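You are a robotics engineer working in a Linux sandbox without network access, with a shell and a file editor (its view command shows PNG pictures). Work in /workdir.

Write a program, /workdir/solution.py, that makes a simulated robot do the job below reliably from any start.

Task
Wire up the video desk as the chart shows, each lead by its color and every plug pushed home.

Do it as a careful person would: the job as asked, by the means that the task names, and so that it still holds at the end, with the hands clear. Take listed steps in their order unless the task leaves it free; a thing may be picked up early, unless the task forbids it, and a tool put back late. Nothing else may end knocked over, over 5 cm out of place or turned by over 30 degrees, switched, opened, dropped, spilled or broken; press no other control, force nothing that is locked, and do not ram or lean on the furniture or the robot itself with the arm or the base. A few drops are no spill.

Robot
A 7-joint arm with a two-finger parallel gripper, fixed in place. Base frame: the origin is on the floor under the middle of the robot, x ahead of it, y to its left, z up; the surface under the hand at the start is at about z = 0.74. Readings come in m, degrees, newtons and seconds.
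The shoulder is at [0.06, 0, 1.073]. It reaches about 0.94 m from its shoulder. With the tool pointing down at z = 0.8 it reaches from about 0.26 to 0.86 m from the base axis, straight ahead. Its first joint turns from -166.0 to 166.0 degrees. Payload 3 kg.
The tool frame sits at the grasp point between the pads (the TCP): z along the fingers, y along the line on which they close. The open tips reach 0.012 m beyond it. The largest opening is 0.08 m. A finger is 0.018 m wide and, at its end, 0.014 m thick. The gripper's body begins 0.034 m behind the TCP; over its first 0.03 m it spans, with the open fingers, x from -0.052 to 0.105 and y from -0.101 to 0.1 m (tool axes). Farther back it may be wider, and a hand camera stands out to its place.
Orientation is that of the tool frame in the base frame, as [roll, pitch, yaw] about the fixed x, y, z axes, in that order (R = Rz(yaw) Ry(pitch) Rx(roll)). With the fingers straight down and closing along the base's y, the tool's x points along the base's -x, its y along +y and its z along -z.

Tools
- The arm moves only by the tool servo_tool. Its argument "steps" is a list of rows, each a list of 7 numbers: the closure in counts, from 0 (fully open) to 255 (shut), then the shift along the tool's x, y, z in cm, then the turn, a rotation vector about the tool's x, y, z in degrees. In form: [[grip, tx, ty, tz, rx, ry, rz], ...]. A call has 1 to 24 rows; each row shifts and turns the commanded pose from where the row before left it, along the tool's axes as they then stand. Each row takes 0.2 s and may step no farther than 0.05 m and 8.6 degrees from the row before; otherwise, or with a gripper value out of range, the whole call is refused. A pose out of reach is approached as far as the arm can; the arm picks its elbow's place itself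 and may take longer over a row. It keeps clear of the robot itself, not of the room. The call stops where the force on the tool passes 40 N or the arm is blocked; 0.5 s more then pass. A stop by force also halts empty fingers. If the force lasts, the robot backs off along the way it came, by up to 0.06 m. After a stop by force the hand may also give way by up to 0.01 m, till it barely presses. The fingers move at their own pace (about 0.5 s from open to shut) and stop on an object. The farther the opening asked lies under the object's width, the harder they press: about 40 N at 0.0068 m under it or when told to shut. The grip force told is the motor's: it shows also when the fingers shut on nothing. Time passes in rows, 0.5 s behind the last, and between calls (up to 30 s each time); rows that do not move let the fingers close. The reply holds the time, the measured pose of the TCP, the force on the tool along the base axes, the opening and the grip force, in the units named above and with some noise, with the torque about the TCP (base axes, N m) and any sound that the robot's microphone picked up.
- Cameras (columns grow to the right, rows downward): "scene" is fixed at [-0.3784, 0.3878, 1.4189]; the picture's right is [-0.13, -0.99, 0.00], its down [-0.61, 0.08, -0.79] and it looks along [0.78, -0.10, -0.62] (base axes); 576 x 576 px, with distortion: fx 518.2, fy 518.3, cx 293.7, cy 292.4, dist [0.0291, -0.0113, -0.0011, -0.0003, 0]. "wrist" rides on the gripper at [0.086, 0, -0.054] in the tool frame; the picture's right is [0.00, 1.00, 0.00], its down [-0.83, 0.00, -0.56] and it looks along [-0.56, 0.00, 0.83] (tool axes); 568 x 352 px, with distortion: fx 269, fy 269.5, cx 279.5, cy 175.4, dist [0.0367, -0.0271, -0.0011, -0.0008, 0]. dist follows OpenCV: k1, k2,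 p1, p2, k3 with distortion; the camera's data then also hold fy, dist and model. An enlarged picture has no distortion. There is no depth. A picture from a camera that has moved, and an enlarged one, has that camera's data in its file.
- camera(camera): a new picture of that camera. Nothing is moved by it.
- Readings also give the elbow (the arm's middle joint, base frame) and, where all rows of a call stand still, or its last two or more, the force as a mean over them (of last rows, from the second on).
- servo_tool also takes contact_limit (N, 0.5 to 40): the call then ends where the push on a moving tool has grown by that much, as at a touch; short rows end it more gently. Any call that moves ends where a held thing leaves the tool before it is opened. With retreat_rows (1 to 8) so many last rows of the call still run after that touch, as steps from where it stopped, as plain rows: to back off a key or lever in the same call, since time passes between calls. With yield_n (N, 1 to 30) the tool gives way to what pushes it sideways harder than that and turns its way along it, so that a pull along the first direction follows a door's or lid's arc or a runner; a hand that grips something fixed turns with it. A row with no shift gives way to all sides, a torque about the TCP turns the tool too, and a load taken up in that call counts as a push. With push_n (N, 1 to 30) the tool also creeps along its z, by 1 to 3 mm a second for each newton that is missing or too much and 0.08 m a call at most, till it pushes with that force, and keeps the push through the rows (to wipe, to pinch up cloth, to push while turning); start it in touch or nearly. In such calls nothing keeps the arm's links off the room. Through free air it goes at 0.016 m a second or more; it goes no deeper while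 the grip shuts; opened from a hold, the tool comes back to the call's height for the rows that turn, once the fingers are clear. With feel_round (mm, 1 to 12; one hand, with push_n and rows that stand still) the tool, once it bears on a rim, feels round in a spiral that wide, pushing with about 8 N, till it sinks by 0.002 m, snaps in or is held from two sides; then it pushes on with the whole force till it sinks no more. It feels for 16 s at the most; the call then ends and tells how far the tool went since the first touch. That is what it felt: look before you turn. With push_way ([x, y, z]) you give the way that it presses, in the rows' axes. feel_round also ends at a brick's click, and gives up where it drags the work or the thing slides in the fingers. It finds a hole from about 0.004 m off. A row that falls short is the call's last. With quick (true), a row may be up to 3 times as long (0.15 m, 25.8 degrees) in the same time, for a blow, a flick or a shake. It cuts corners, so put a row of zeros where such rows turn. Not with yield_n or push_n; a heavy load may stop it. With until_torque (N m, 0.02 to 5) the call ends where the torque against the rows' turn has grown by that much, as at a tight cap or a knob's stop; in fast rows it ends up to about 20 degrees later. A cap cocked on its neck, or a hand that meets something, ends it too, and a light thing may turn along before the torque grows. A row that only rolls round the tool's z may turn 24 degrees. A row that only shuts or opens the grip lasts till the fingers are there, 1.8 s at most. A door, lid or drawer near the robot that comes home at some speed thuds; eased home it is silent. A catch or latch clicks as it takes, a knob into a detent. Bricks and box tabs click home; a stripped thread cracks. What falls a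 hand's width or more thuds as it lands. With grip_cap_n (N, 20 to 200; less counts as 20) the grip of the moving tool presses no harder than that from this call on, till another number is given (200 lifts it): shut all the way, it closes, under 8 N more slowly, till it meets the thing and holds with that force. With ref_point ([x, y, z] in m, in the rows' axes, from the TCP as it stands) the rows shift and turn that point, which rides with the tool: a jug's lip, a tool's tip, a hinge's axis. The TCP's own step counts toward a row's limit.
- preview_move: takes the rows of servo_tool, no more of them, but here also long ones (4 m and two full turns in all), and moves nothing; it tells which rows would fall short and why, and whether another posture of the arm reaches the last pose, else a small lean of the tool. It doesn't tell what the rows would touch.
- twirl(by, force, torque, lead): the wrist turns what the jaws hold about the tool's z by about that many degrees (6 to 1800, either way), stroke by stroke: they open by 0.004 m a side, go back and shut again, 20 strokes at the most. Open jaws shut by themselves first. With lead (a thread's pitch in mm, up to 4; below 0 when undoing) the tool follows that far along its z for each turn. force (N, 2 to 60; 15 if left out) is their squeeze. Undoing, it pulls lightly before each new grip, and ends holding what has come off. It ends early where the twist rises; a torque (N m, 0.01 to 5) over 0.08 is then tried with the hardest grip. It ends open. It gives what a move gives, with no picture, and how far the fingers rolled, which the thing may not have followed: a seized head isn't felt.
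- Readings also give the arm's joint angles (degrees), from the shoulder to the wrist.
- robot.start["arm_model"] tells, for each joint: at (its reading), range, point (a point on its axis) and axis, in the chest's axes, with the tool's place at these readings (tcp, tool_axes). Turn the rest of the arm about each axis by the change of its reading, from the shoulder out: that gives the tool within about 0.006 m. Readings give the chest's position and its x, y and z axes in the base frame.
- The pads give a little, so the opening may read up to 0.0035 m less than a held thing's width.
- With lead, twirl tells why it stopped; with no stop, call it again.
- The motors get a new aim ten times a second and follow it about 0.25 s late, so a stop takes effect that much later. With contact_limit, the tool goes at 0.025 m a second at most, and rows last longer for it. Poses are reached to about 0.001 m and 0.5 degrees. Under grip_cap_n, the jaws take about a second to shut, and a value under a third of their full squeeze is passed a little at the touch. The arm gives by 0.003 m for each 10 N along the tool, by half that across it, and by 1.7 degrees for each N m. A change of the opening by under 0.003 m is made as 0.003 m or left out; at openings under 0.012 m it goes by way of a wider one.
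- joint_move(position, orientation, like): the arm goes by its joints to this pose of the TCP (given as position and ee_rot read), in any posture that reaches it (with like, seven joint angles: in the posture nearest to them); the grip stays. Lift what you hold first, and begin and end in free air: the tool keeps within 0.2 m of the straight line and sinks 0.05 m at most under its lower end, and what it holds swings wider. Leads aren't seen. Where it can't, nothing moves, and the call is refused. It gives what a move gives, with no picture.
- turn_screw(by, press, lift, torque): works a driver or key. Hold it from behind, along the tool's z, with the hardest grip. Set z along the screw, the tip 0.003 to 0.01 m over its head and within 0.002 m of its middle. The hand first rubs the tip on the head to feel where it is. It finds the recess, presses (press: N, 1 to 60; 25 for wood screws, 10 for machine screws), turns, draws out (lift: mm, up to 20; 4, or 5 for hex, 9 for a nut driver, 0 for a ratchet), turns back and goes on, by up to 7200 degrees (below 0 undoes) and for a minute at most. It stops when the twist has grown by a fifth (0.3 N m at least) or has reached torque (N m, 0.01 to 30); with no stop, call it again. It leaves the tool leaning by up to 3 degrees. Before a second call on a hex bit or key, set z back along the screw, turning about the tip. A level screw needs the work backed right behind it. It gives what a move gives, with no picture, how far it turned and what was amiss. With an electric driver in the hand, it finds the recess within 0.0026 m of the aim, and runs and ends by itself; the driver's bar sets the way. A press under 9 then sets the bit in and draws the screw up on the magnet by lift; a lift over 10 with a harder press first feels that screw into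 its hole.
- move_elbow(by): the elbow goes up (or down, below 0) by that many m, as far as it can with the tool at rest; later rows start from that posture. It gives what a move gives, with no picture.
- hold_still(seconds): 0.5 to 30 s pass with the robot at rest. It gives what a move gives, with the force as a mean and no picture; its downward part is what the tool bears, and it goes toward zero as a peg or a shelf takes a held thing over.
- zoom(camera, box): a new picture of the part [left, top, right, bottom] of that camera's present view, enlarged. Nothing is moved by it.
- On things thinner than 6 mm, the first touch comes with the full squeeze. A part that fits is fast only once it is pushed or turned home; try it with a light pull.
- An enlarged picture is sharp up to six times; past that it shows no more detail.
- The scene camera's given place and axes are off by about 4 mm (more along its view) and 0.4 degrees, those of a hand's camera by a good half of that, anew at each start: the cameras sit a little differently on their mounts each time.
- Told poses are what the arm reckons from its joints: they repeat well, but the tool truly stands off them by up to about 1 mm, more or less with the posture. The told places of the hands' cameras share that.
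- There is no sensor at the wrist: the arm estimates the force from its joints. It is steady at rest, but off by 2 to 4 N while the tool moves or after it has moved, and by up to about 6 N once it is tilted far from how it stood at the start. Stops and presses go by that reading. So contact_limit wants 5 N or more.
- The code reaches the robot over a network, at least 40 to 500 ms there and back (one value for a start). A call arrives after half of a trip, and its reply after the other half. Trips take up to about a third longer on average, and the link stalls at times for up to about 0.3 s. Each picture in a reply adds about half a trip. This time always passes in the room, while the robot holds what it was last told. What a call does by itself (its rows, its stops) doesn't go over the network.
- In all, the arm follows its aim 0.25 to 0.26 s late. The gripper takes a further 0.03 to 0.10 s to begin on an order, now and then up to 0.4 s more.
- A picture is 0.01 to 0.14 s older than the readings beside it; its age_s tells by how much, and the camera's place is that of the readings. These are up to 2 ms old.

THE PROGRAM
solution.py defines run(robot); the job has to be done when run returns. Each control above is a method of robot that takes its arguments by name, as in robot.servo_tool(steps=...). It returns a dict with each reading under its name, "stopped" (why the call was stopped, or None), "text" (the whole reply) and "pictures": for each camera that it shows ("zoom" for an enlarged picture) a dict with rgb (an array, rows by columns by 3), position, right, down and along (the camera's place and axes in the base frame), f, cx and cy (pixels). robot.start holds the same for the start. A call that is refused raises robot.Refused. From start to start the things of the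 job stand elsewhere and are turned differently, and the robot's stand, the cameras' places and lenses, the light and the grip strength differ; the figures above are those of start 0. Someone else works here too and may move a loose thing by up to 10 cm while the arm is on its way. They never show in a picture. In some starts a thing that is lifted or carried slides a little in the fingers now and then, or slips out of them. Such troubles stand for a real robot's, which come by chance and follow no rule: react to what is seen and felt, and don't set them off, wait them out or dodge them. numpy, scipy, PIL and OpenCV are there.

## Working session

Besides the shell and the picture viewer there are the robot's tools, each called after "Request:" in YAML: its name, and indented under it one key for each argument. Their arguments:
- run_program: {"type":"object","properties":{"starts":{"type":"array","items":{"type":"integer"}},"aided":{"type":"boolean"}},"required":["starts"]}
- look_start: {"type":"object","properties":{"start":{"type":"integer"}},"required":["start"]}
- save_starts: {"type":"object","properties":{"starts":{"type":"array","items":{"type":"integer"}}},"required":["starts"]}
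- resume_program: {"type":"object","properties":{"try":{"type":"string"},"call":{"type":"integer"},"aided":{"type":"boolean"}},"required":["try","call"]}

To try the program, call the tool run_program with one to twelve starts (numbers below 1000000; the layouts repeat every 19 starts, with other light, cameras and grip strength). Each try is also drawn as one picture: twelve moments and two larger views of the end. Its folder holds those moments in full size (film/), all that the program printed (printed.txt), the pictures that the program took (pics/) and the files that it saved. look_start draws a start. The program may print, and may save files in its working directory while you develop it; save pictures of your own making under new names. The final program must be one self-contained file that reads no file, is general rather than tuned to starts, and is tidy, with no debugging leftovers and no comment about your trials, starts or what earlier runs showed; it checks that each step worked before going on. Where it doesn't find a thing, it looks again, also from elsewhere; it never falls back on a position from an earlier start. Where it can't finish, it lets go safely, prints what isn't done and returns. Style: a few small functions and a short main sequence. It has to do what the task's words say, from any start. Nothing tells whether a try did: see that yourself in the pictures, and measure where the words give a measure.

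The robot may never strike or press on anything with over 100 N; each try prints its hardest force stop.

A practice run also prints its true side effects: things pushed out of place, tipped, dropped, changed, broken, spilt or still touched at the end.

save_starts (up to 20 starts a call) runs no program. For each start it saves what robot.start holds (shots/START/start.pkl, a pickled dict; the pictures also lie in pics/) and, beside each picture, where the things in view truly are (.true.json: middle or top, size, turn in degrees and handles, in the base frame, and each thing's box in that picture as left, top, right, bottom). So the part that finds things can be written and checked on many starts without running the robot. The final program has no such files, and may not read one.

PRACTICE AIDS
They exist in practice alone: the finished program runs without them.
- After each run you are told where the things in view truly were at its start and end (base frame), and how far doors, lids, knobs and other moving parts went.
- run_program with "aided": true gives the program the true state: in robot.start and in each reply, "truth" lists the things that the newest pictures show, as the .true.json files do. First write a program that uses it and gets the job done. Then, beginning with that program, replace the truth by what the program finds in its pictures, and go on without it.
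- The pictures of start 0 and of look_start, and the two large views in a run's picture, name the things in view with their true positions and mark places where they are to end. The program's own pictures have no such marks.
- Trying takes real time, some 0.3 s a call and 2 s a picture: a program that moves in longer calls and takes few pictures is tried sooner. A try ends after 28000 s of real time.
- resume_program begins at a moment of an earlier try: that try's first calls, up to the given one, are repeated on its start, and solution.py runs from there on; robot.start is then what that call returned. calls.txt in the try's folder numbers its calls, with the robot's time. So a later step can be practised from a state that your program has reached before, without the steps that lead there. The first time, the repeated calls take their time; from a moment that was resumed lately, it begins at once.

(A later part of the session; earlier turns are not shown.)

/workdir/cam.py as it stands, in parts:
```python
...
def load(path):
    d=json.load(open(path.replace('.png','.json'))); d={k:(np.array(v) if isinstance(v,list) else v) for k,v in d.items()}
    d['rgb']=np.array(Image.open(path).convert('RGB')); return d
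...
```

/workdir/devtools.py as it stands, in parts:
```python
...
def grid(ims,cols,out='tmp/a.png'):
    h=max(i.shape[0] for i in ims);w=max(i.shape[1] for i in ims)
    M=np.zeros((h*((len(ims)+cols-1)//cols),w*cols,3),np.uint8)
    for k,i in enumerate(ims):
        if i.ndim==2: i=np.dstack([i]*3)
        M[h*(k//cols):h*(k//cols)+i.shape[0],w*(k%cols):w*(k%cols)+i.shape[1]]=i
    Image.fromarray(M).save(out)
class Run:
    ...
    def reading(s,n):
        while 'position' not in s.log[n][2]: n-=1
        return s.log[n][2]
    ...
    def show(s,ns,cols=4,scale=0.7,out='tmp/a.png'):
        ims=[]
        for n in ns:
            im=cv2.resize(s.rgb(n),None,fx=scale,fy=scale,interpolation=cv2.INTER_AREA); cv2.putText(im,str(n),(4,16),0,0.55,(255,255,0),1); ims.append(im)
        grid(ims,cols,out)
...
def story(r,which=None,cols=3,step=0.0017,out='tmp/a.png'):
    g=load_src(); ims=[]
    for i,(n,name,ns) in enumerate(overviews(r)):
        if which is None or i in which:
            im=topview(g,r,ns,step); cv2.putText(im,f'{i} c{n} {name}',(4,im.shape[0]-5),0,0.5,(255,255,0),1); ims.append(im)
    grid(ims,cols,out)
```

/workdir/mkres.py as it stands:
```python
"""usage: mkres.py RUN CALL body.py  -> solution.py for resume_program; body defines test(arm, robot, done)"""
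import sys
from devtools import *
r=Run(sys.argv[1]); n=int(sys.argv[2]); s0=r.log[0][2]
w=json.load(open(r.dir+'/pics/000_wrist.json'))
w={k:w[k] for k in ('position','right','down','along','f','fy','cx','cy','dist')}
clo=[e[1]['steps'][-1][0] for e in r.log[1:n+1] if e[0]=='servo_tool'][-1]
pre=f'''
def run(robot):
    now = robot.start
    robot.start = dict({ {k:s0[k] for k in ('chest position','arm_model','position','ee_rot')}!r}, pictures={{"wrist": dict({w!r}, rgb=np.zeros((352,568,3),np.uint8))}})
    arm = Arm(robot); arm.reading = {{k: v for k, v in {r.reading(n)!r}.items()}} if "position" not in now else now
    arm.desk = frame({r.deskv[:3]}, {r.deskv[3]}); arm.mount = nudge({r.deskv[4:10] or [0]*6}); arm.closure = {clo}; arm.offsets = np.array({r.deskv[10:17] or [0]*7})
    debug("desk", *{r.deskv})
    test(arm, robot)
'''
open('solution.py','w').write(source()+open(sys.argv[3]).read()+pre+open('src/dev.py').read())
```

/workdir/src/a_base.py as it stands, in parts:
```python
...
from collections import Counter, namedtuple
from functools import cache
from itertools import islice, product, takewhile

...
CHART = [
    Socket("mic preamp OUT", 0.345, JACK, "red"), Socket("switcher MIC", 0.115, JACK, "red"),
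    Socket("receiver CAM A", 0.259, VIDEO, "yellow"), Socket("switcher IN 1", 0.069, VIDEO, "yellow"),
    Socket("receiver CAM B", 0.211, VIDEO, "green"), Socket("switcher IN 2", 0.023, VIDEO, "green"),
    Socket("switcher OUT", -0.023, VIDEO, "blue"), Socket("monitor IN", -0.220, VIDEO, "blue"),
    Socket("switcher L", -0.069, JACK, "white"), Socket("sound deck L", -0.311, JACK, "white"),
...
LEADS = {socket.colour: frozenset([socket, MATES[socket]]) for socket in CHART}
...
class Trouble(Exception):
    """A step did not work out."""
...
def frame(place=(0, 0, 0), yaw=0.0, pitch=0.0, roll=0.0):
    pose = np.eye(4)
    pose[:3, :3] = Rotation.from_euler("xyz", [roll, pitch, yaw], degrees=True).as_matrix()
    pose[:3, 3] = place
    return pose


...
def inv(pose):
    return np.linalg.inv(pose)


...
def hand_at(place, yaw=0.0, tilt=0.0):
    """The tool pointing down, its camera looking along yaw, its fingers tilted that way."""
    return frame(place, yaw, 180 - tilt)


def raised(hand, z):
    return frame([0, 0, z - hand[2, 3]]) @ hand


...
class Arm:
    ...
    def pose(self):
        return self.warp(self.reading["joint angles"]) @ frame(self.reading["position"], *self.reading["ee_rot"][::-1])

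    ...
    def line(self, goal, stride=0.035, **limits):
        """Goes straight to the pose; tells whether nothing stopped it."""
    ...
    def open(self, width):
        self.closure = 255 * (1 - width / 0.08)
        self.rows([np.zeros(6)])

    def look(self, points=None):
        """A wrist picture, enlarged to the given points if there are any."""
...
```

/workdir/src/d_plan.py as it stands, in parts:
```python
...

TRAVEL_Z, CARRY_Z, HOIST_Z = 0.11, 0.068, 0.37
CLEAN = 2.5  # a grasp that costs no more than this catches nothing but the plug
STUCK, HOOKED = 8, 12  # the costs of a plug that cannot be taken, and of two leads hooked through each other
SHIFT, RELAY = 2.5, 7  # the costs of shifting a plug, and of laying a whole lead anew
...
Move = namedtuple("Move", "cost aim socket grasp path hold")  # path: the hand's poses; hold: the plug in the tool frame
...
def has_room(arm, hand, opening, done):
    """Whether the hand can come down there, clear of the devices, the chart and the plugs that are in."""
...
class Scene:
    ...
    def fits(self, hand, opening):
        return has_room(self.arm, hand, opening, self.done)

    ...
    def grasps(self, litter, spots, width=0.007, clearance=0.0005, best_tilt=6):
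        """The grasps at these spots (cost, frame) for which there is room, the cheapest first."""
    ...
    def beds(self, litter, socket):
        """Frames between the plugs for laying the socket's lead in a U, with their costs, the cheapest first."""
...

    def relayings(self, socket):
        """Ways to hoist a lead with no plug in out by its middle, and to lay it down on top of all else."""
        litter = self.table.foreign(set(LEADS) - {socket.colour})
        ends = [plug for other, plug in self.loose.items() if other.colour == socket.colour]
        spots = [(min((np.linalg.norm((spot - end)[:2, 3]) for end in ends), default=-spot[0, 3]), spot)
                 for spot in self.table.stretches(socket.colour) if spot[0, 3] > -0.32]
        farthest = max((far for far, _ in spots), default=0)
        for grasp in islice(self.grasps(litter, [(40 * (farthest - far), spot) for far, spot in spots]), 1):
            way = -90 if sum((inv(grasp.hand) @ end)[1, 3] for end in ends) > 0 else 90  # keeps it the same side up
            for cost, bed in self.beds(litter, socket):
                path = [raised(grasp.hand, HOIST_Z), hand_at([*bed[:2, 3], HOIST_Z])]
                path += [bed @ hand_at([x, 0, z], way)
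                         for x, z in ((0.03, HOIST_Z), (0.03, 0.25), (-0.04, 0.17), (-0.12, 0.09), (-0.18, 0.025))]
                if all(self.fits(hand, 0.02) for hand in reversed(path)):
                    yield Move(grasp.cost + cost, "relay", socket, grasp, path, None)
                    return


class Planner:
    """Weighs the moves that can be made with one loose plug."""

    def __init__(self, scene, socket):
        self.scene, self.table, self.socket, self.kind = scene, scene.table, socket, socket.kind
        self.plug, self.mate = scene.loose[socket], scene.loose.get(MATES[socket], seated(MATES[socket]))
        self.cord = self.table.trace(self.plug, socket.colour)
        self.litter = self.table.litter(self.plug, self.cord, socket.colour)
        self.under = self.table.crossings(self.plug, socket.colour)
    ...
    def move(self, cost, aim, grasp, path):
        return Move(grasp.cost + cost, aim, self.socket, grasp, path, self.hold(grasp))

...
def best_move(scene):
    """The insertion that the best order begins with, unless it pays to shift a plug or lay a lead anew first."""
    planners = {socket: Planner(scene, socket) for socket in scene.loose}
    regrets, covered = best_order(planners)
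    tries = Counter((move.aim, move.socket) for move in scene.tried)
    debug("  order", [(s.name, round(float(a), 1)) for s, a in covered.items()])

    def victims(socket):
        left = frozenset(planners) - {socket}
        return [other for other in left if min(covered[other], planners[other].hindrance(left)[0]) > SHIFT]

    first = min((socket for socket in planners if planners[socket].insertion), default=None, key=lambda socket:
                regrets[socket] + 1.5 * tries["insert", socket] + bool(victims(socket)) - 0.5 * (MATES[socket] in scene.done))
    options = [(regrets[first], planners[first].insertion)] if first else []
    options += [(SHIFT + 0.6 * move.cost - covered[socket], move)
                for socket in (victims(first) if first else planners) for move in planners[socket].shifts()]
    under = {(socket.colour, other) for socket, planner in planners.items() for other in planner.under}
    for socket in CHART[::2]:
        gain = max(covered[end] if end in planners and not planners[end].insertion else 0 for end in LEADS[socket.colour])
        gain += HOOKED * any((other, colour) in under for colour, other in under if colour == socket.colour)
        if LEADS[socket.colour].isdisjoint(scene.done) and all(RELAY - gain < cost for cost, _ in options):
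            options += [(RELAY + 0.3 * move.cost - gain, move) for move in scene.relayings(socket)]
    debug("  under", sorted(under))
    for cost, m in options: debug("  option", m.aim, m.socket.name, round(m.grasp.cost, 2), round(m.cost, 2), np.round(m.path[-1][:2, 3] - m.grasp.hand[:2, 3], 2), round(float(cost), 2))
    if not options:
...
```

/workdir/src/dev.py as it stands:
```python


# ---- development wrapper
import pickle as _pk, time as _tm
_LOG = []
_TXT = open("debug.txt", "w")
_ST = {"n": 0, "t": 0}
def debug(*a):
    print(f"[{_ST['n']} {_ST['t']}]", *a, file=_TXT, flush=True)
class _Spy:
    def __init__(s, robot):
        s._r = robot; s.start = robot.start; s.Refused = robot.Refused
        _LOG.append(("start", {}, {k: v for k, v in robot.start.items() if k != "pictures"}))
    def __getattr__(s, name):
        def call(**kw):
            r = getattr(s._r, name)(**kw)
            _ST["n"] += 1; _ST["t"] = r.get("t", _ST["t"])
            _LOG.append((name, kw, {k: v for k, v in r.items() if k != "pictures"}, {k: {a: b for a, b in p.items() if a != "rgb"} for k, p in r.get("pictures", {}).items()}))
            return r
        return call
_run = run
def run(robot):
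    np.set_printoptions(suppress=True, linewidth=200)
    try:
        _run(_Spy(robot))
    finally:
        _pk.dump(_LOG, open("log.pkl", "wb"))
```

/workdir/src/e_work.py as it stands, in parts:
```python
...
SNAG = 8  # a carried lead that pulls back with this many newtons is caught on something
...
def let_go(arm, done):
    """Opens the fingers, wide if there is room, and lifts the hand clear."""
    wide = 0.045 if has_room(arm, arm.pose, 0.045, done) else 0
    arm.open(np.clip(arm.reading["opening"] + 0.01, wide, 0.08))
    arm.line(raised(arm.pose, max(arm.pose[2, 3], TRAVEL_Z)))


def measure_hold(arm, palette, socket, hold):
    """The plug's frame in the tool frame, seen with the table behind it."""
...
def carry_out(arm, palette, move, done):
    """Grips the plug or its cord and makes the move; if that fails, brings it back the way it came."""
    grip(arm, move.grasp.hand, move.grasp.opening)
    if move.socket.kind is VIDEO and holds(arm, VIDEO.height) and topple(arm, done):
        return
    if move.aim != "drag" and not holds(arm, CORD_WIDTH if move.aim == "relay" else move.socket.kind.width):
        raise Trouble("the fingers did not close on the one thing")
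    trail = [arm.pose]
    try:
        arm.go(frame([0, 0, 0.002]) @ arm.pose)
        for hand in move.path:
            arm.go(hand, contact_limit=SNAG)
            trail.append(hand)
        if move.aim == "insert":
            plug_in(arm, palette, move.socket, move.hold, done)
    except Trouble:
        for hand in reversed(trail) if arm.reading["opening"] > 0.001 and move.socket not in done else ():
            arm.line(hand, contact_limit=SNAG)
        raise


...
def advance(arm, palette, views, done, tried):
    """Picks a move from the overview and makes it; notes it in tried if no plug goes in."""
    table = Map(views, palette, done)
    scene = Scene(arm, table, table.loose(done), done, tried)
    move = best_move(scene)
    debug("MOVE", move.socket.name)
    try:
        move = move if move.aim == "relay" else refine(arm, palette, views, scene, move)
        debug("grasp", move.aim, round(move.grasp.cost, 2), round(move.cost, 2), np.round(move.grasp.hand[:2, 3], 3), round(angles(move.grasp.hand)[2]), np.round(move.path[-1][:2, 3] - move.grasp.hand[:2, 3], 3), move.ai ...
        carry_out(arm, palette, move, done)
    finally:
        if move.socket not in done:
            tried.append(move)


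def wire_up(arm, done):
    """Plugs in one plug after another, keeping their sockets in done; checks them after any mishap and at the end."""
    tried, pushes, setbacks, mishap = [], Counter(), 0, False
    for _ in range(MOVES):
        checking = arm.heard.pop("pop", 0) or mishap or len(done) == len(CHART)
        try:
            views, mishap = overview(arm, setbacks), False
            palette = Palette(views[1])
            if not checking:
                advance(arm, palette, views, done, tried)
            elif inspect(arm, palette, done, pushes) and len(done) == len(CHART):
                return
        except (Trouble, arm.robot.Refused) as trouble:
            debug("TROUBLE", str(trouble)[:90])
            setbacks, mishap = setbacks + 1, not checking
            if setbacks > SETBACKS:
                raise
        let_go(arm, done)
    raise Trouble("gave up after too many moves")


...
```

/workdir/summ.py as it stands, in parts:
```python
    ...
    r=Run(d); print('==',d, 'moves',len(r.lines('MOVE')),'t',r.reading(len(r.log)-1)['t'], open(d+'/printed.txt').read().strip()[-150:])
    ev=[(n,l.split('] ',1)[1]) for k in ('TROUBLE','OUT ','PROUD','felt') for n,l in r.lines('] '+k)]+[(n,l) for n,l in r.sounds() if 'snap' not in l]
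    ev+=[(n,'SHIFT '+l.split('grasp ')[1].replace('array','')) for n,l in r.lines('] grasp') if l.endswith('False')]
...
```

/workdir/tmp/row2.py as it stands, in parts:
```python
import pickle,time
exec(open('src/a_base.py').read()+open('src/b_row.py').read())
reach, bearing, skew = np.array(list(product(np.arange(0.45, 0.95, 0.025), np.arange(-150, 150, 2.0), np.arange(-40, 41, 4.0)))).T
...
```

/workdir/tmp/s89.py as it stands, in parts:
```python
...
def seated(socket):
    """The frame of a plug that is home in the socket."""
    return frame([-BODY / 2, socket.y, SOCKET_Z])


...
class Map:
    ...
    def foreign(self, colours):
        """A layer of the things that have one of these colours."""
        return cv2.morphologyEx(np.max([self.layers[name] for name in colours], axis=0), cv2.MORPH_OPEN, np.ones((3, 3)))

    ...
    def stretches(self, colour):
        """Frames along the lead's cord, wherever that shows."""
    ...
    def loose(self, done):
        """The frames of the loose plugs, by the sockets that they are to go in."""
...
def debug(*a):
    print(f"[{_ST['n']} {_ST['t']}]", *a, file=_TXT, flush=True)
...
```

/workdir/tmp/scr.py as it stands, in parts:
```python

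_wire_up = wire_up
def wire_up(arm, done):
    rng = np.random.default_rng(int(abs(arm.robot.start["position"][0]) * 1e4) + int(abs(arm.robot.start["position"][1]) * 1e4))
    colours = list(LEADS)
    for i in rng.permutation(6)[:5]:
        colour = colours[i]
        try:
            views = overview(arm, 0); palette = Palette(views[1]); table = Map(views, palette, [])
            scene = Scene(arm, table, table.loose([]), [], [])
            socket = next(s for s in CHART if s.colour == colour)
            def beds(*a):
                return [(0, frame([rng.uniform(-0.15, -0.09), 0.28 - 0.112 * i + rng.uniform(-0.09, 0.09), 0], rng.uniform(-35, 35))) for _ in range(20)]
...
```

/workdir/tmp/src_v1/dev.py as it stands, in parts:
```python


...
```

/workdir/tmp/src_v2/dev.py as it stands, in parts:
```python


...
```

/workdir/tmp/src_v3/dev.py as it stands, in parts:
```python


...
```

```bash
cd /workdir; grep -v "  seat\|  order\|  under\|press" runs/034_start98/debug.txt | awk -F'[][ ]' '$2>=520 && $2<=582' | cut -c1-170 | tail -32; python3 tmp/t12.py 034_start98 562 588; python3 - <<'E'
from devtools import *
r=Run('034_start98'); story(r,range(13,17),2,0.0015,'tmp/b.png')
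a=np.array(Image.open('tmp/b.png')); f=np.array(Image.open('runs/034_start98/film.png').convert('RGB'))[600:]
grid([a,f],1)
E
```

```text
[520 1131.5]   share 0.87 1
[520 1131.5] hold [ 0.1 -0.3  1.1] [-0.   0.3 -0.1] 0.0136
[523 1139.1] probe [-0.0193 -0.     -0.0001] False 0
[537 1159.9]   option insert switcher R 0.0 0.0 [-0.01  0.03] 0.0
[537 1159.9] MOVE switcher R
[539 1166.9] hover [-0.2283 -0.4363  0.0075] [  0.    0.  -72.3]
[539 1166.9] grasp insert 0.0 0.0 [-0.23  -0.433] 108 [-0.004  0.014] True
[544 1177.9] closed 0.0136 [0.2, 0.0, -1.1] [-0.0002  0.0012  0.0002]
[549 1197.3]   share 0.5 9
[551 1199.7]   share 0.59 9
[551 1199.7] hold [ 0.4 -0.   0.4] [-0.   0.4 -0.1] 0.0136
[553 1206.6] probe [-0.0193  0.0006 -0.0003] False 0
[568 1227.8]   option drag sound deck R 7.52 9.88 [-0.07  0.02] 0.43
[568 1227.8]   option drag sound deck R 7.22 11.81 [-0.03  0.01] 1.59
[568 1227.8]   option drag sound deck R 7.11 12.09 [-0.05 -0.  ] 1.75
[568 1227.8]   option drag sound deck R 6.94 12.14 [-0.06 -0.01] 1.78
[568 1227.8] MOVE sound deck R
[570 1235.7] hover [-0.0666 -0.3394  0.0075] [  0.    0.  -54.2]
[570 1235.7] grasp drag 7.24 9.41 [-0.088 -0.309] 146 [-0.05  0.01] False
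[575 1247.5] closed 0.0026 [-0.6, 1.3, -0.7] [-0.      0.0004  0.0001]
[581 1259.7] TROUBLE the arm was stopped: stopped in row 3: the force on the tool passed its limit at 45 N (the
562 10 None [-0.1706 -0.2994  0.3018] [-179.6  -14.7  180. ] [-0.7 -0.6  0.5] [-0.06  0.1  -0.22] 0.0798 
563 joint_move
564 zoom
565 joint_move
566 zoom
567 joint_move
568 zoom
569 21 None [-0.0559 -0.3397  0.1398] [ 179.7  -21.9 -179.9] [ 0.   0.  -0.1] [-0.18  0.02 -0.26] 0.0798 
570 zoom
571 1 None [-0.0557 -0.3393  0.14  ] [ 179.7  -21.9 -179.9] [-0.3  0.4 -0.8] [-0.23 -0.02 -0.25] 0.0287 
572 8 None [-0.0887 -0.3102  0.1107] [179.8   6.  145.7] [ 0.4  1.3 -0.6] [-0.17  0.27 -0.12] 0.0287 
573 3 None [-0.0884 -0.3096  0.0437] [-179.6    6.   145.9] [ 0.1 -0.1  0.3] [ 0.02  0.15 -0.06] 0.0287 
574 7 8 [-0.0885 -0.3091  0.0138] [179.9   6.1 145.8] [ 0.5  1.2 -0.6] [-0.41  0.18  0.08] 0.0287 
575 1 None [-0.0885 -0.3091  0.0139] [179.9   6.1 145.8] [ 0.5  1.3 -0.7] [-0.42  0.18  0.08] 0.0026 
576 2 None [-0.0885 -0.3089  0.016 ] [179.9   6.1 145.8] [ 0.2 -1.3 -0.9] [-0.08  0.13 -0.09] 0.0026 
577 3 8 [-0.138  -0.2993  0.0158] [179.8   5.7 145.8] [ 0.8 -0.1 -0.6] [-0.01  0.29 -0.18] 0.0026 
578 1 None [-0.138  -0.2993  0.0159] [179.8   5.7 145.8] [ 0.5 -0.2 -0.4] [-0.    0.28 -0.17] 0.0449 
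579 4 None [-0.1375 -0.2992  0.1077] [-179.8    5.5  145.6] [ 4.2  0.4 -7.4] [-0.47  0.28 -0.45] 0.0452 
580 1 None [-0.1364 -0.2987  0.1057] [-179.1    5.1  145.3] [ 0.5 -1.5 -1.1] [-0.14  0.16 -0.19] 0.08 
581 7 None [-0.1371 -0.3018  0.1251] [-176.8    2.2  150.3] [ 3.  -0.8 -7.8] [-0.31  0.38 -0.18] 0.08 stopped in row 3: the force on
582 1 None [-0.1357 -0.3024  0.1241] [-177.3    2.4  150.5] [ 1.2  1.3 -5.1] [-0.32  0.26 -0.31] 0.08 
583 2 None [-0.1358 -0.3025  0.1241] [-177.3    2.4  150.5] [ 1.   1.1 -5.1] [-0.3   0.24 -0.3 ] 0.08 
584 1 None [-0.1358 -0.3025  0.1241] [-177.3    2.4  150.5] [ 1.1  1.3 -5.1] [-0.32  0.26 -0.3 ] 0.08 
585 7 None [-0.1369 -0.2992  0.1282] [-175.1    1.3  152.7] [ 4.5 -1.1 -7.4] [-0.6   0.35 -0.39] 0.08 stopped in row 3: the force on
586 1 None [-0.1361 -0.2997  0.1275] [-175.4    1.4  153. ] [ 2.6  0.1 -5.9] [-0.61  0.11 -0.27] 0.08 
587 2 None [-0.1361 -0.2997  0.1275] [-175.4    1.4  153. ] [ 2.6  0.2 -5.9] [-0.6   0.12 -0.27] 0.08 
```

View /workdir/tmp/a.png

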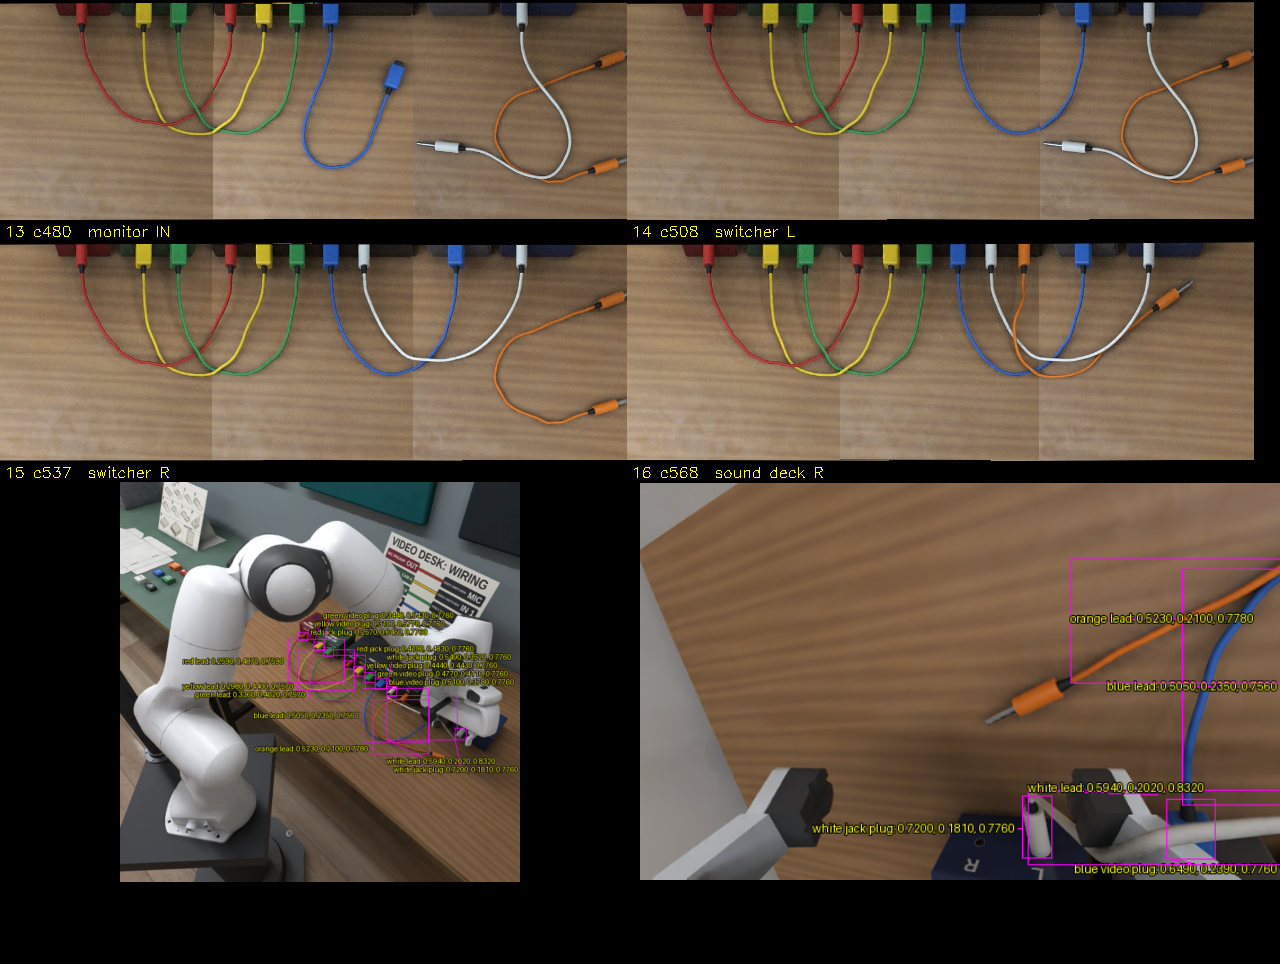

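```bash
cd /workdir; cat > tmp/body.py <<'E'

def test(arm, robot):
    done = [s for s in CHART if s.name != "sound deck R"]
    def note(tag):
        debug(tag, np.round(arm.pose[:3, 3], 3), np.round(arm.desk[:3, :3].T @ arm.reading["contact_force"], 1), arm.reading["stopped"])
        arm.look()
    low = arm.pose
    note("start")
    ok = arm.line(raised(arm.pose, 0.2), contact_limit=8); note("rise")
    for k in range(4):
        if ok: break
        pull = arm.desk[:3, :3].T @ arm.reading["contact_force"] * [1, 1, 0]
        pull *= 0.03 / np.linalg.norm(pull)
        here = arm.pose
        arm.line(raised(here, 0.03), contact_limit=15); note("down")
        goal = frame(pull) @ arm.pose
        debug("room", has_room(arm, goal, 0.045, done), pull)
        if has_room(arm, goal, 0.045, done):
            arm.line(goal, contact_limit=15); note("aside")
        ok = arm.line(raised(arm.pose, 0.2), contact_limit=8); note("rise")
E
python3 mkres.py 034_start98 578 tmp/body.py
```

```text
(no output)
```

Request:
resume_program:
  try: "034_start98"
  call: 578

```text
start 98: the program ran to its end; ended at 1273 s after 9 calls; force stops 0; side effects: none; picture: runs/035_start98/film.png
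truly, at the start (base frame, m): red lead middle [0.074, 0.476, 0.743]; red jack plug middle [0.116, 0.597, 0.747], turned -34.0 degrees; red jack plug middle [0.171, 0.561, 0.747], turned -35.0 degrees; yellow lead middle [0.188, 0.463, 0.743]; yellow video plug middle [0.291, 0.522, 0.747], turned -77.0 degrees; yellow video plug middle [0.306, 0.457, 0.747], turned -77.0 degrees; green lead middle [0.371, 0.339, 0.743]; green video plug middle [0.437, 0.437, 0.747], turned -50.0 degrees; green video plug middle [0.48, 0.387, 0.747], turned -50.0 degrees; blue lead middle [0.463, 0.184, 0.743]; blue video plug middle [0.479, 0.301, 0.747], turned -24.0 degrees; blue video plug middle [0.54, 0.274, 0.747], turned -24.0 degrees; white lead middle [0.542, 0.075, 0.746]; white jack plug middle [0.564, 0.197, 0.747], turned -20.0 degrees; white jack plug middle [0.626, 0.174, 0.747], turned -20.0 degrees; orange lead middle [0.452, -0.016, 0.741]
truly, at the end (base frame, m): red lead middle [0.259, 0.487, 0.759]; red jack plug middle [0.257, 0.645, 0.776], turned -45.0 degrees; red jack plug middle [0.419, 0.483, 0.776], turned -45.0 degrees; yellow lead middle [0.298, 0.44, 0.757]; yellow video plug middle [0.31, 0.577, 0.776], turned -45.0 degrees; yellow video plug middle [0.444, 0.443, 0.776], turned -45.0 degrees; green lead middle [0.336, 0.402, 0.757]; green video plug middle [0.344, 0.543, 0.776], turned -45.0 degrees; green video plug middle [0.477, 0.411, 0.776], turned -45.0 degrees; blue lead middle [0.505, 0.235, 0.756]; blue video plug middle [0.51, 0.378, 0.776], turned -45.0 degrees; blue video plug middle [0.649, 0.238, 0.776], turned -45.0 degrees; white lead middle [0.56, 0.189, 0.766]; white jack plug middle [0.55, 0.353, 0.776], turned -44.0 degrees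; white jack plug middle [0.72, 0.182, 0.776], turned -45.0 degrees; orange lead middle [0.52, 0.184, 0.758]
```

```bash
cd /workdir; cut -c1-120 runs/035*/debug.txt; python3 - <<'E'
from devtools import *
r=Run('035'); r.show(list(r.file)[:9],3,0.75)
E
```

```text
[0 0] desk 0.5051912842013795 0.40619468580274876 0.7399440953807623 44.98753014569194 0.0017661826445413658 0.000828767
[0 0] start [-0.138 -0.299  0.016] [ 0.5 -0.2 -0.4] None
[2 1258.3] rise [-0.137 -0.299  0.104] [ 1.8  1.1 -3.1] stopped in row 4: the force on the tool changed by as much as wa
[4 1262.6] down [-0.138 -0.299  0.031] [-0.6  0.1 -1.9] None
[5 1262.6] room True [ 0.02554633  0.01572848 -0.        ]
[6 1265.0] aside [-0.113 -0.284  0.031] [-0.3 -0.  -0.8] None
[8 1273.0] rise [-0.114 -0.283  0.201] [-0.2  0.4 -1.8] None
```

View /workdir/tmp/a.png

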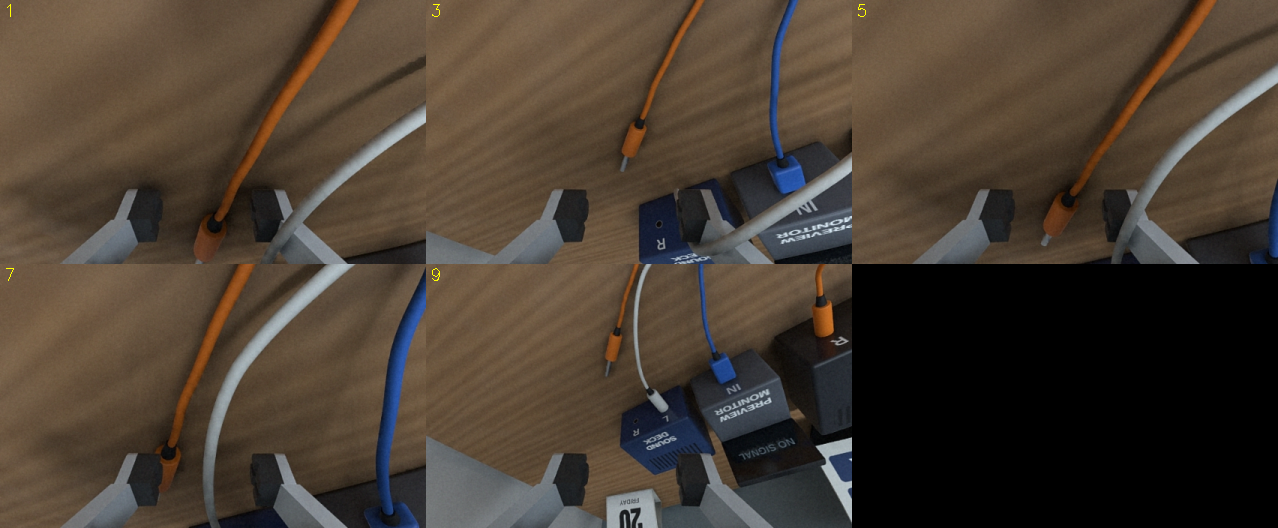

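```bash
cd /workdir; grep "grasp \|MOVE" runs/034_start102/debug.txt | head -28 | cut -c1-110 | grep -v "insert"; python3 - <<'E'
from devtools import *
r=Run('034_start102'); story(r,[0,3,6,8,9,10,11,12,13],3,0.002)
E
```

```text
[152 412.2] MOVE sound deck R
[180 461.5] MOVE sound deck L
[208 511.7] MOVE switcher OUT
[237 560.4] MOVE monitor IN
[263 604.8] MOVE switcher R
[265 612.1] grasp drag 0.0 2.4 [-0.132 -0.254] -134 [0.04 0.01] False
[282 637.5] MOVE switcher L
[312 689.3] MOVE switcher R
[341 743.1] MOVE receiver CAM A
[343 747.3] grasp drag 0.8 2.98 [-0.118  0.231] -172 [0.03 0.04] False
[360 770.5] MOVE switcher IN 2
[389 819.6] MOVE switcher IN 1
[417 867.4] MOVE receiver CAM A
[443 911.3] MOVE switcher MIC
[473 966.6] MOVE mic preamp OUT
[501 1016.7] MOVE none
[511 1028.1] MOVE inspect
```

View /workdir/tmp/a.png

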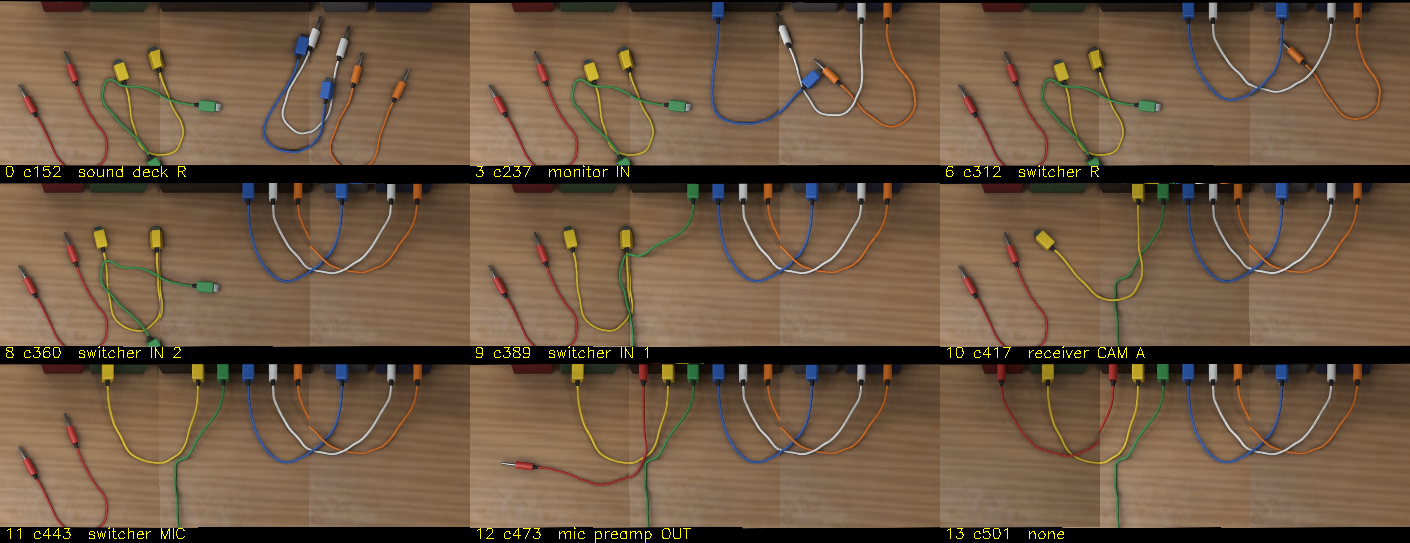

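```bash
cd /workdir; python3 - <<'E'
import glob,re
for d in sorted(glob.glob('runs/02[5-9]*')+glob.glob('runs/034*')):
    done=0; out=[]
    L=open(d+'/debug.txt').read().splitlines()
    import pickle
    log=pickle.load(open(d+'/log.pkl','rb'))
    snaps=[i for i,e in enumerate(log) for l in e[2].get('text','').splitlines() if l.startswith('heard') and 'snap' in l]
    for l in L:
        if '  order' in l:
            n=int(l[1:].split()[0]); k=l.count("('"); left=12-sum(s<=n for s in snaps)
            if k!=left: out.append((n,left,k))
    if out: print(d,out[:14])
E
sed -n 1,200p src/e_work.py | grep -n "def let_go" -A8; cat plan_off.py
```

```text
runs/029_start86 [(1190, 0, 1)]
runs/029_start87 [(146, 12, 11), (166, 12, 11), (194, 11, 10), (213, 11, 10), (232, 11, 10), (261, 10, 9), (290, 9, 8), (318, 8, 7)]
runs/034_start102 [(152, 12, 11), (180, 11, 10), (208, 10, 9), (237, 9, 8), (263, 8, 7), (282, 8, 7), (312, 7, 6), (341, 6, 5), (360, 6, 5), (389, 5, 4), (417, 4, 3), (443, 3, 2), (473, 2, 1), (501, 1, 0)]
53:def let_go(arm, done):
54-    """Opens the fingers, wide if there is room, and lifts the hand clear."""
55-    wide = 0.045 if has_room(arm, arm.pose, 0.045, done) else 0
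56-    arm.open(np.clip(arm.reading["opening"] + 0.01, wide, 0.08))
57-    arm.line(raised(arm.pose, max(arm.pose[2, 3], TRAVEL_Z)))
58-
59-
60-def measure_hold(arm, palette, socket, hold):
61-    """The plug's frame in the tool frame, seen with the table behind it."""
"""usage: plan_off.py RUN round [round...]: replans offline, draws the best move"""
import sys,time
from devtools import *
g=load_src(); np.set_printoptions(suppress=True)
def done_at(r,n):
    CH={s.name:s for s in g['CHART']}; done=[]; cur=None
    ev=sorted([(k,0,l) for k,l in r.lines('MOVE')]+[(k,1,l) for k,l in r.sounds() if 'snap' in l]+[(k,2,l) for k,l in r.lines('] OUT')])
    for k,t,l in ev:
        if k>n: break
        if t==0: cur=CH.get(l.split('MOVE ')[1])
        elif t==1 and cur and cur not in done: done.append(cur)
        elif t==2 and True:
            for s in list(done):
                if s.name+' ' in l: done.remove(s)
    return done
def replan(r,k,verbose=True,step=0.0019):
    n,name,ns=overviews(r)[k]; views=[view_of(g,r,i) for i in ns]; arm=arm_of(g,r,n); done=done_at(r,n)
    g['debug']=(lambda *a:print(*a)) if verbose else (lambda *a:None)
    t=time.time(); pal=g['Palette'](views[1]); table=g['Map'](views,pal,done); loose=table.loose(done); t1=time.time()
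    im=topview(g,r,ns,step); px=lambda p:(int((0.47-p[1])/step),int((0.02-p[0])/step))
    for s,p in loose.items():
        cv2.arrowedLine(im,px(p[:3,3]),px(g['apply'](p,[0.03,0,0])),(0,0,0),1)
        for q in table.trace(p,s.colour): cv2.circle(im,px(q[:3,3]),1,(0,0,0),-1)
    try:
        m=g['best_move'](g['Scene'](arm,table,loose,done,[]))
        cv2.circle(im,px(m.grasp.hand[:3,3]),6,(255,0,255),2)
        cv2.arrowedLine(im,px(m.grasp.hand[:3,3]),px(g['seated'](m.socket)[:3,3] if m.aim=='insert' else m.path[-1][:3,3]),(255,0,255) if len(m.path)>1 else (0,255,255),2)
        txt=f'{m.aim} {m.socket.name} {m.cost:.1f}'
    except g['Trouble']: txt='none'
    print(r.dir,k,len(loose),len(done),txt,round(t1-t,1),round(time.time()-t1,1))
    cv2.putText(im,f'{r.dir[5:]} {k} {txt}',(4,im.shape[0]-5),0,0.5,(255,255,0),1)
    return im
if __name__=='__main__':
    ims=[]; verbose='-v' in sys.argv
    for a in sys.argv[1:]:
        if 'start' in a: r=Run(a)
        elif a!='-v': ims.append(replan(r,int(a),verbose))
    grid(ims,3)
```

```bash
cd /workdir; python3 - <<'E'
p='src/a_base.py'; s=open(p).read()
s=s.replace("from functools import cache\n","from contextlib import suppress\nfrom functools import cache\n")
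open(p,'w').write(s)

p='src/d_plan.py'; s=open(p).read()
old=s[s.index("    def relayings(self, socket):"):s.index("class Planner:")]
new='''    def ends(self, colour):
        """Frames of the lead's plugs, as far as they show."""
        return [self.loose.get(end, seated(end)) for end in LEADS[colour] if end in self.loose or end in self.done]

    def far_grasps(self, litter, colour):
        """The best grasp of the lead's cord as far as can be from its plugs, if there is one."""
        ends = self.ends(colour)
        spots = [(min((np.linalg.norm((spot - end)[:2, 3]) for end in ends), default=-spot[0, 3]), spot)
                 for spot in self.table.stretches(colour) if spot[0, 3] > -0.32]
        farthest = max((far for far, _ in spots), default=0)
        return islice(self.grasps(litter, [(40 * (farthest - far), spot) for far, spot in spots]), 1)

    def fetches(self, socket):
        """Ways to draw a plug that does not show towards its socket by the cord, up over the table's edge if need be."""
        for grasp in self.far_grasps(self.table.foreign(set(LEADS) - {socket.colour}), socket.colour):
            way = [-0.13, socket.y, 0] - grasp.hand[:3, 3]
            way *= min(1, 0.18 / np.linalg.norm(way))
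            path = [raised(frame(share * way) @ grasp.hand, z) for share, z in ((0.4, 0.08), (1, 0.02))]
            if all(self.fits(hand, 0.02) for hand in path):
                yield Move(grasp.cost, "fetch", socket, grasp, path, None)

    def relayings(self, socket):
        """Ways to hoist a lead with no plug in out by its middle, and to lay it down on top of all else."""
        litter = self.table.foreign(set(LEADS) - {socket.colour})
        for grasp in self.far_grasps(litter, socket.colour):
            side = sum((inv(grasp.hand) @ end)[1, 3] for end in self.ends(socket.colour))
            for cost, bed in self.beds(litter, socket):
                path = [raised(grasp.hand, HOIST_Z), hand_at([*bed[:2, 3], HOIST_Z])]
                path += [bed @ hand_at([x, 0, z], -90 if side > 0 else 90)  # keeps it the same side up
                         for x, z in ((0.03, HOIST_Z), (0.03, 0.25), (-0.04, 0.17), (-0.12, 0.09), (-0.18, 0.025))]
                if all(self.fits(hand, 0.02) for hand in reversed(path)):
                    yield Move(grasp.cost + cost, "relay", socket, grasp, path, None)
                    return


'''
s=s.replace(old,new)
s=s.replace('''    under = {(socket.colour, other) for socket, planner''','''    options += [(RELAY - STUCK * (move.grasp.hand[0, 3] < -0.28), move)
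                for socket in CHART if socket not in (*planners, *scene.done) for move in scene.fetches(socket)]
    under = {(socket.colour, other) for socket, planner''')
s=s.replace('''unless it pays to shift a plug or lay a lead anew first."""''','''unless it pays to shift or fetch a plug or relay a lead first."""''')
s=s.replace("TRAVEL_Z, CARRY_Z, HOIST_Z = 0.11, 0.068, 0.37","CARRY_Z, TRAVEL_Z, CLEAR_Z, HOIST_Z = 0.068, 0.11, 0.2, 0.37")
open(p,'w').write(s)

p='src/e_work.py'; s=open(p).read()
old=s[s.index("def let_go(arm, done):"):s.index("def measure_hold(")]
new='''def let_go(arm, done):
    """Opens the fingers, wide if there is room, and lifts the hand clear, stepping out of any cord that it catches."""
    wide = 0.045 if has_room(arm, arm.pose, 0.045, done) else 0
    arm.open(np.clip(arm.reading["opening"] + 0.01, wide, 0.08))
    low = raised(arm.pose, max(arm.pose[2, 3], 0.03))
    across = low[:3, 1] * [1, 1, 0] * np.copysign(1, low[0, 1])
    for aside in (0.03, -0.03, 0.06, -0.06):
        if arm.line(raised(arm.pose, max(arm.pose[2, 3], CLEAR_Z)), contact_limit=SNAG):
            return
        debug("CAUGHT", np.round(arm.pose[:3, 3], 3), arm.reading["stopped"][:70])
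        arm.line(raised(arm.pose, low[2, 3]), contact_limit=SNAG)
        if has_room(arm, frame(aside * across) @ low, arm.reading["opening"], done):
            arm.line(frame(aside * across) @ low, contact_limit=SNAG)
    raise Trouble("the hand is caught in a cord")


'''
s=s.replace(old,new)
s=s.replace('''CORD_WIDTH if move.aim == "relay" else''','''CORD_WIDTH if move.hold is None else''')
s=s.replace('''move = move if move.aim == "relay" else refine''','''move = move if move.hold is None else refine''')
s=s.replace('''        try:
            views, mishap = overview''','''        try:
            let_go(arm, done)
            views, mishap = overview''')
s=s.replace('''                raise
        let_go(arm, done)
''','''                raise
''')
s=s.replace('''        let_go(arm, done)
        empty =''','''        with suppress(Trouble):
            let_go(arm, done)
        empty =''')
open(p,'w').write(s)
p='summ.py'; s=open(p).read()
s=s.replace("('TROUBLE','OUT ','PROUD','felt')","('TROUBLE','OUT ','PROUD','felt','CAUGHT')")
open(p,'w').write(s)
E
python3 plan_off.py 034_start102 0 8 13 027_start59 0 027_start71 0 034_start98 16
cat > tmp/body.py <<'E'

def test(arm, robot):
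    done = [s for s in CHART if s.name != "receiver CAM B"]
    wire_up(arm, done); print("home")
E
python3 mkres.py 034_start102 493 tmp/body.py; python3 tmp/t12.py 034_start102 491 496
```

```text
runs/034_start102 0 11 0 insert sound deck R 0.0 2.6 2.2
runs/034_start102 8 5 6 insert switcher IN 2 0.5 1.6 1.1
runs/034_start102 13 0 11 fetch receiver CAM B 2.5 1.1 0.3
runs/027_start59 0 12 0 relay switcher L 2.2 2.3 2.6
runs/027_start71 0 12 0 relay switcher OUT 4.5 2.3 3.0
runs/034_start98 16 1 11 drag sound deck R 9.9 1.3 2.1
491 1 None [-0.0213  0.345   0.0437] [-179.9   14.7 -179.9] [-19.  -1.   1.] [-0.03  0.    0.07] 0.0139 
492 1 None [-0.0213  0.3449  0.0438] [-179.9   14.7 -179.8] [-0.5  0.1 -1. ] [-0.01 -0.11  0.12] 0.0237 
493 3 None [-0.0154  0.3432  0.1102] [ 179.9   15.4 -179.9] [ 1.1  1.  -0.8] [-0.16  0.02 -0.06] 0.0237 
494 1 None [-0.0154  0.3432  0.1102] [ 179.9   15.4 -179.9] [ 1.2  1.1 -0.7] [-0.17  0.01 -0.06] 0.0799 
495 9 None [-0.1694  0.3013  0.3009] [ 180.   -15.1 -179.9] [ 0.2 -0.8  0.2] [ 0.16  0.13 -0.04] 0.0799 
```

View /workdir/tmp/a.png

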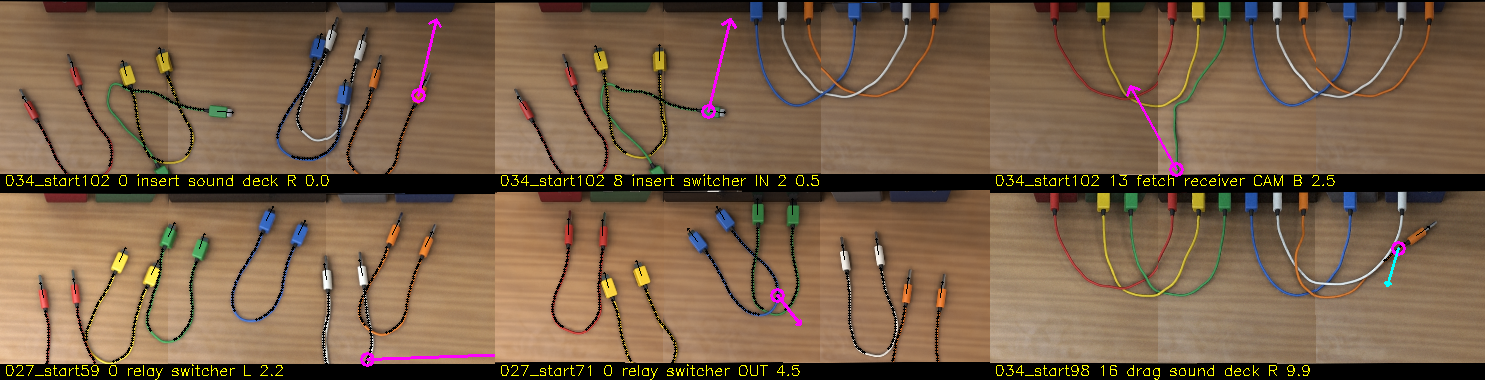

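Request:
resume_program:
  try: "034_start102"
  call: 493

```text
start 102: the program ran to its end; ended at 1149 s after 94 calls; force stops 0; side effects: none; picture: runs/036_start102/film.png
truly, at the start (base frame, m): red lead middle [0.077, 0.568, 0.743]; red jack plug middle [0.174, 0.652, 0.747], turned -64.0 degrees; red jack plug middle [0.203, 0.592, 0.747], turned -64.0 degrees; yellow lead middle [0.335, 0.372, 0.743]; yellow video plug middle [0.371, 0.485, 0.747], turned -34.0 degrees; yellow video plug middle [0.425, 0.448, 0.747], turned -34.0 degrees; green lead middle [0.324, 0.242, 0.744]; green video plug middle [0.345, 0.359, 0.748], turned -27.0 degrees; green video plug middle [0.404, 0.327, 0.747], turned -27.0 degrees; blue lead middle [0.395, 0.152, 0.744]; blue video plug middle [0.454, 0.254, 0.747], turned -46.0 degrees; blue video plug middle [0.5, 0.206, 0.748], turned -47.0 degrees; white lead middle [0.486, 0.179, 0.743]; white jack plug middle [0.581, 0.265, 0.747], turned -63.0 degrees; white jack plug middle [0.611, 0.207, 0.747], turned -63.0 degrees; orange lead middle [0.554, 0.034, 0.743]
truly, at the end (base frame, m): red lead middle [0.262, 0.485, 0.759]; red jack plug middle [0.257, 0.645, 0.776], turned -45.0 degrees; red jack plug middle [0.419, 0.483, 0.776], turned -45.0 degrees; yellow lead middle [0.301, 0.438, 0.756]; yellow video plug middle [0.31, 0.577, 0.776], turned -45.0 degrees; yellow video plug middle [0.444, 0.443, 0.776], turned -45.0 degrees; green lead middle [0.379, 0.454, 0.769]; green video plug middle [0.344, 0.543, 0.776], turned 135.0 degrees; green video plug middle [0.477, 0.41, 0.776], turned 134.0 degrees; blue lead middle [0.503, 0.238, 0.756]; blue video plug middle [0.51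, 0.378, 0.776], turned -45.0 degrees; blue video plug middle [0.649, 0.239, 0.776], turned -46.0 degrees; white lead middle [0.559, 0.192, 0.758]; white jack plug middle [0.549, 0.353, 0.776], turned -45.0 degrees; white jack plug middle [0.72, 0.182, 0.776], turned -46.0 degrees; orange lead middle [0.593, 0.157, 0.758]
home
```

```bash
cd /workdir; rm -rf tmp/src_v5; cp -r src tmp/src_v5; cat src/[a-z]_*.py tmp/scr.py src/dev.py > solution.py; python3 -c "import ast;ast.parse(open('solution.py').read())"
```

```text
(no output)
```

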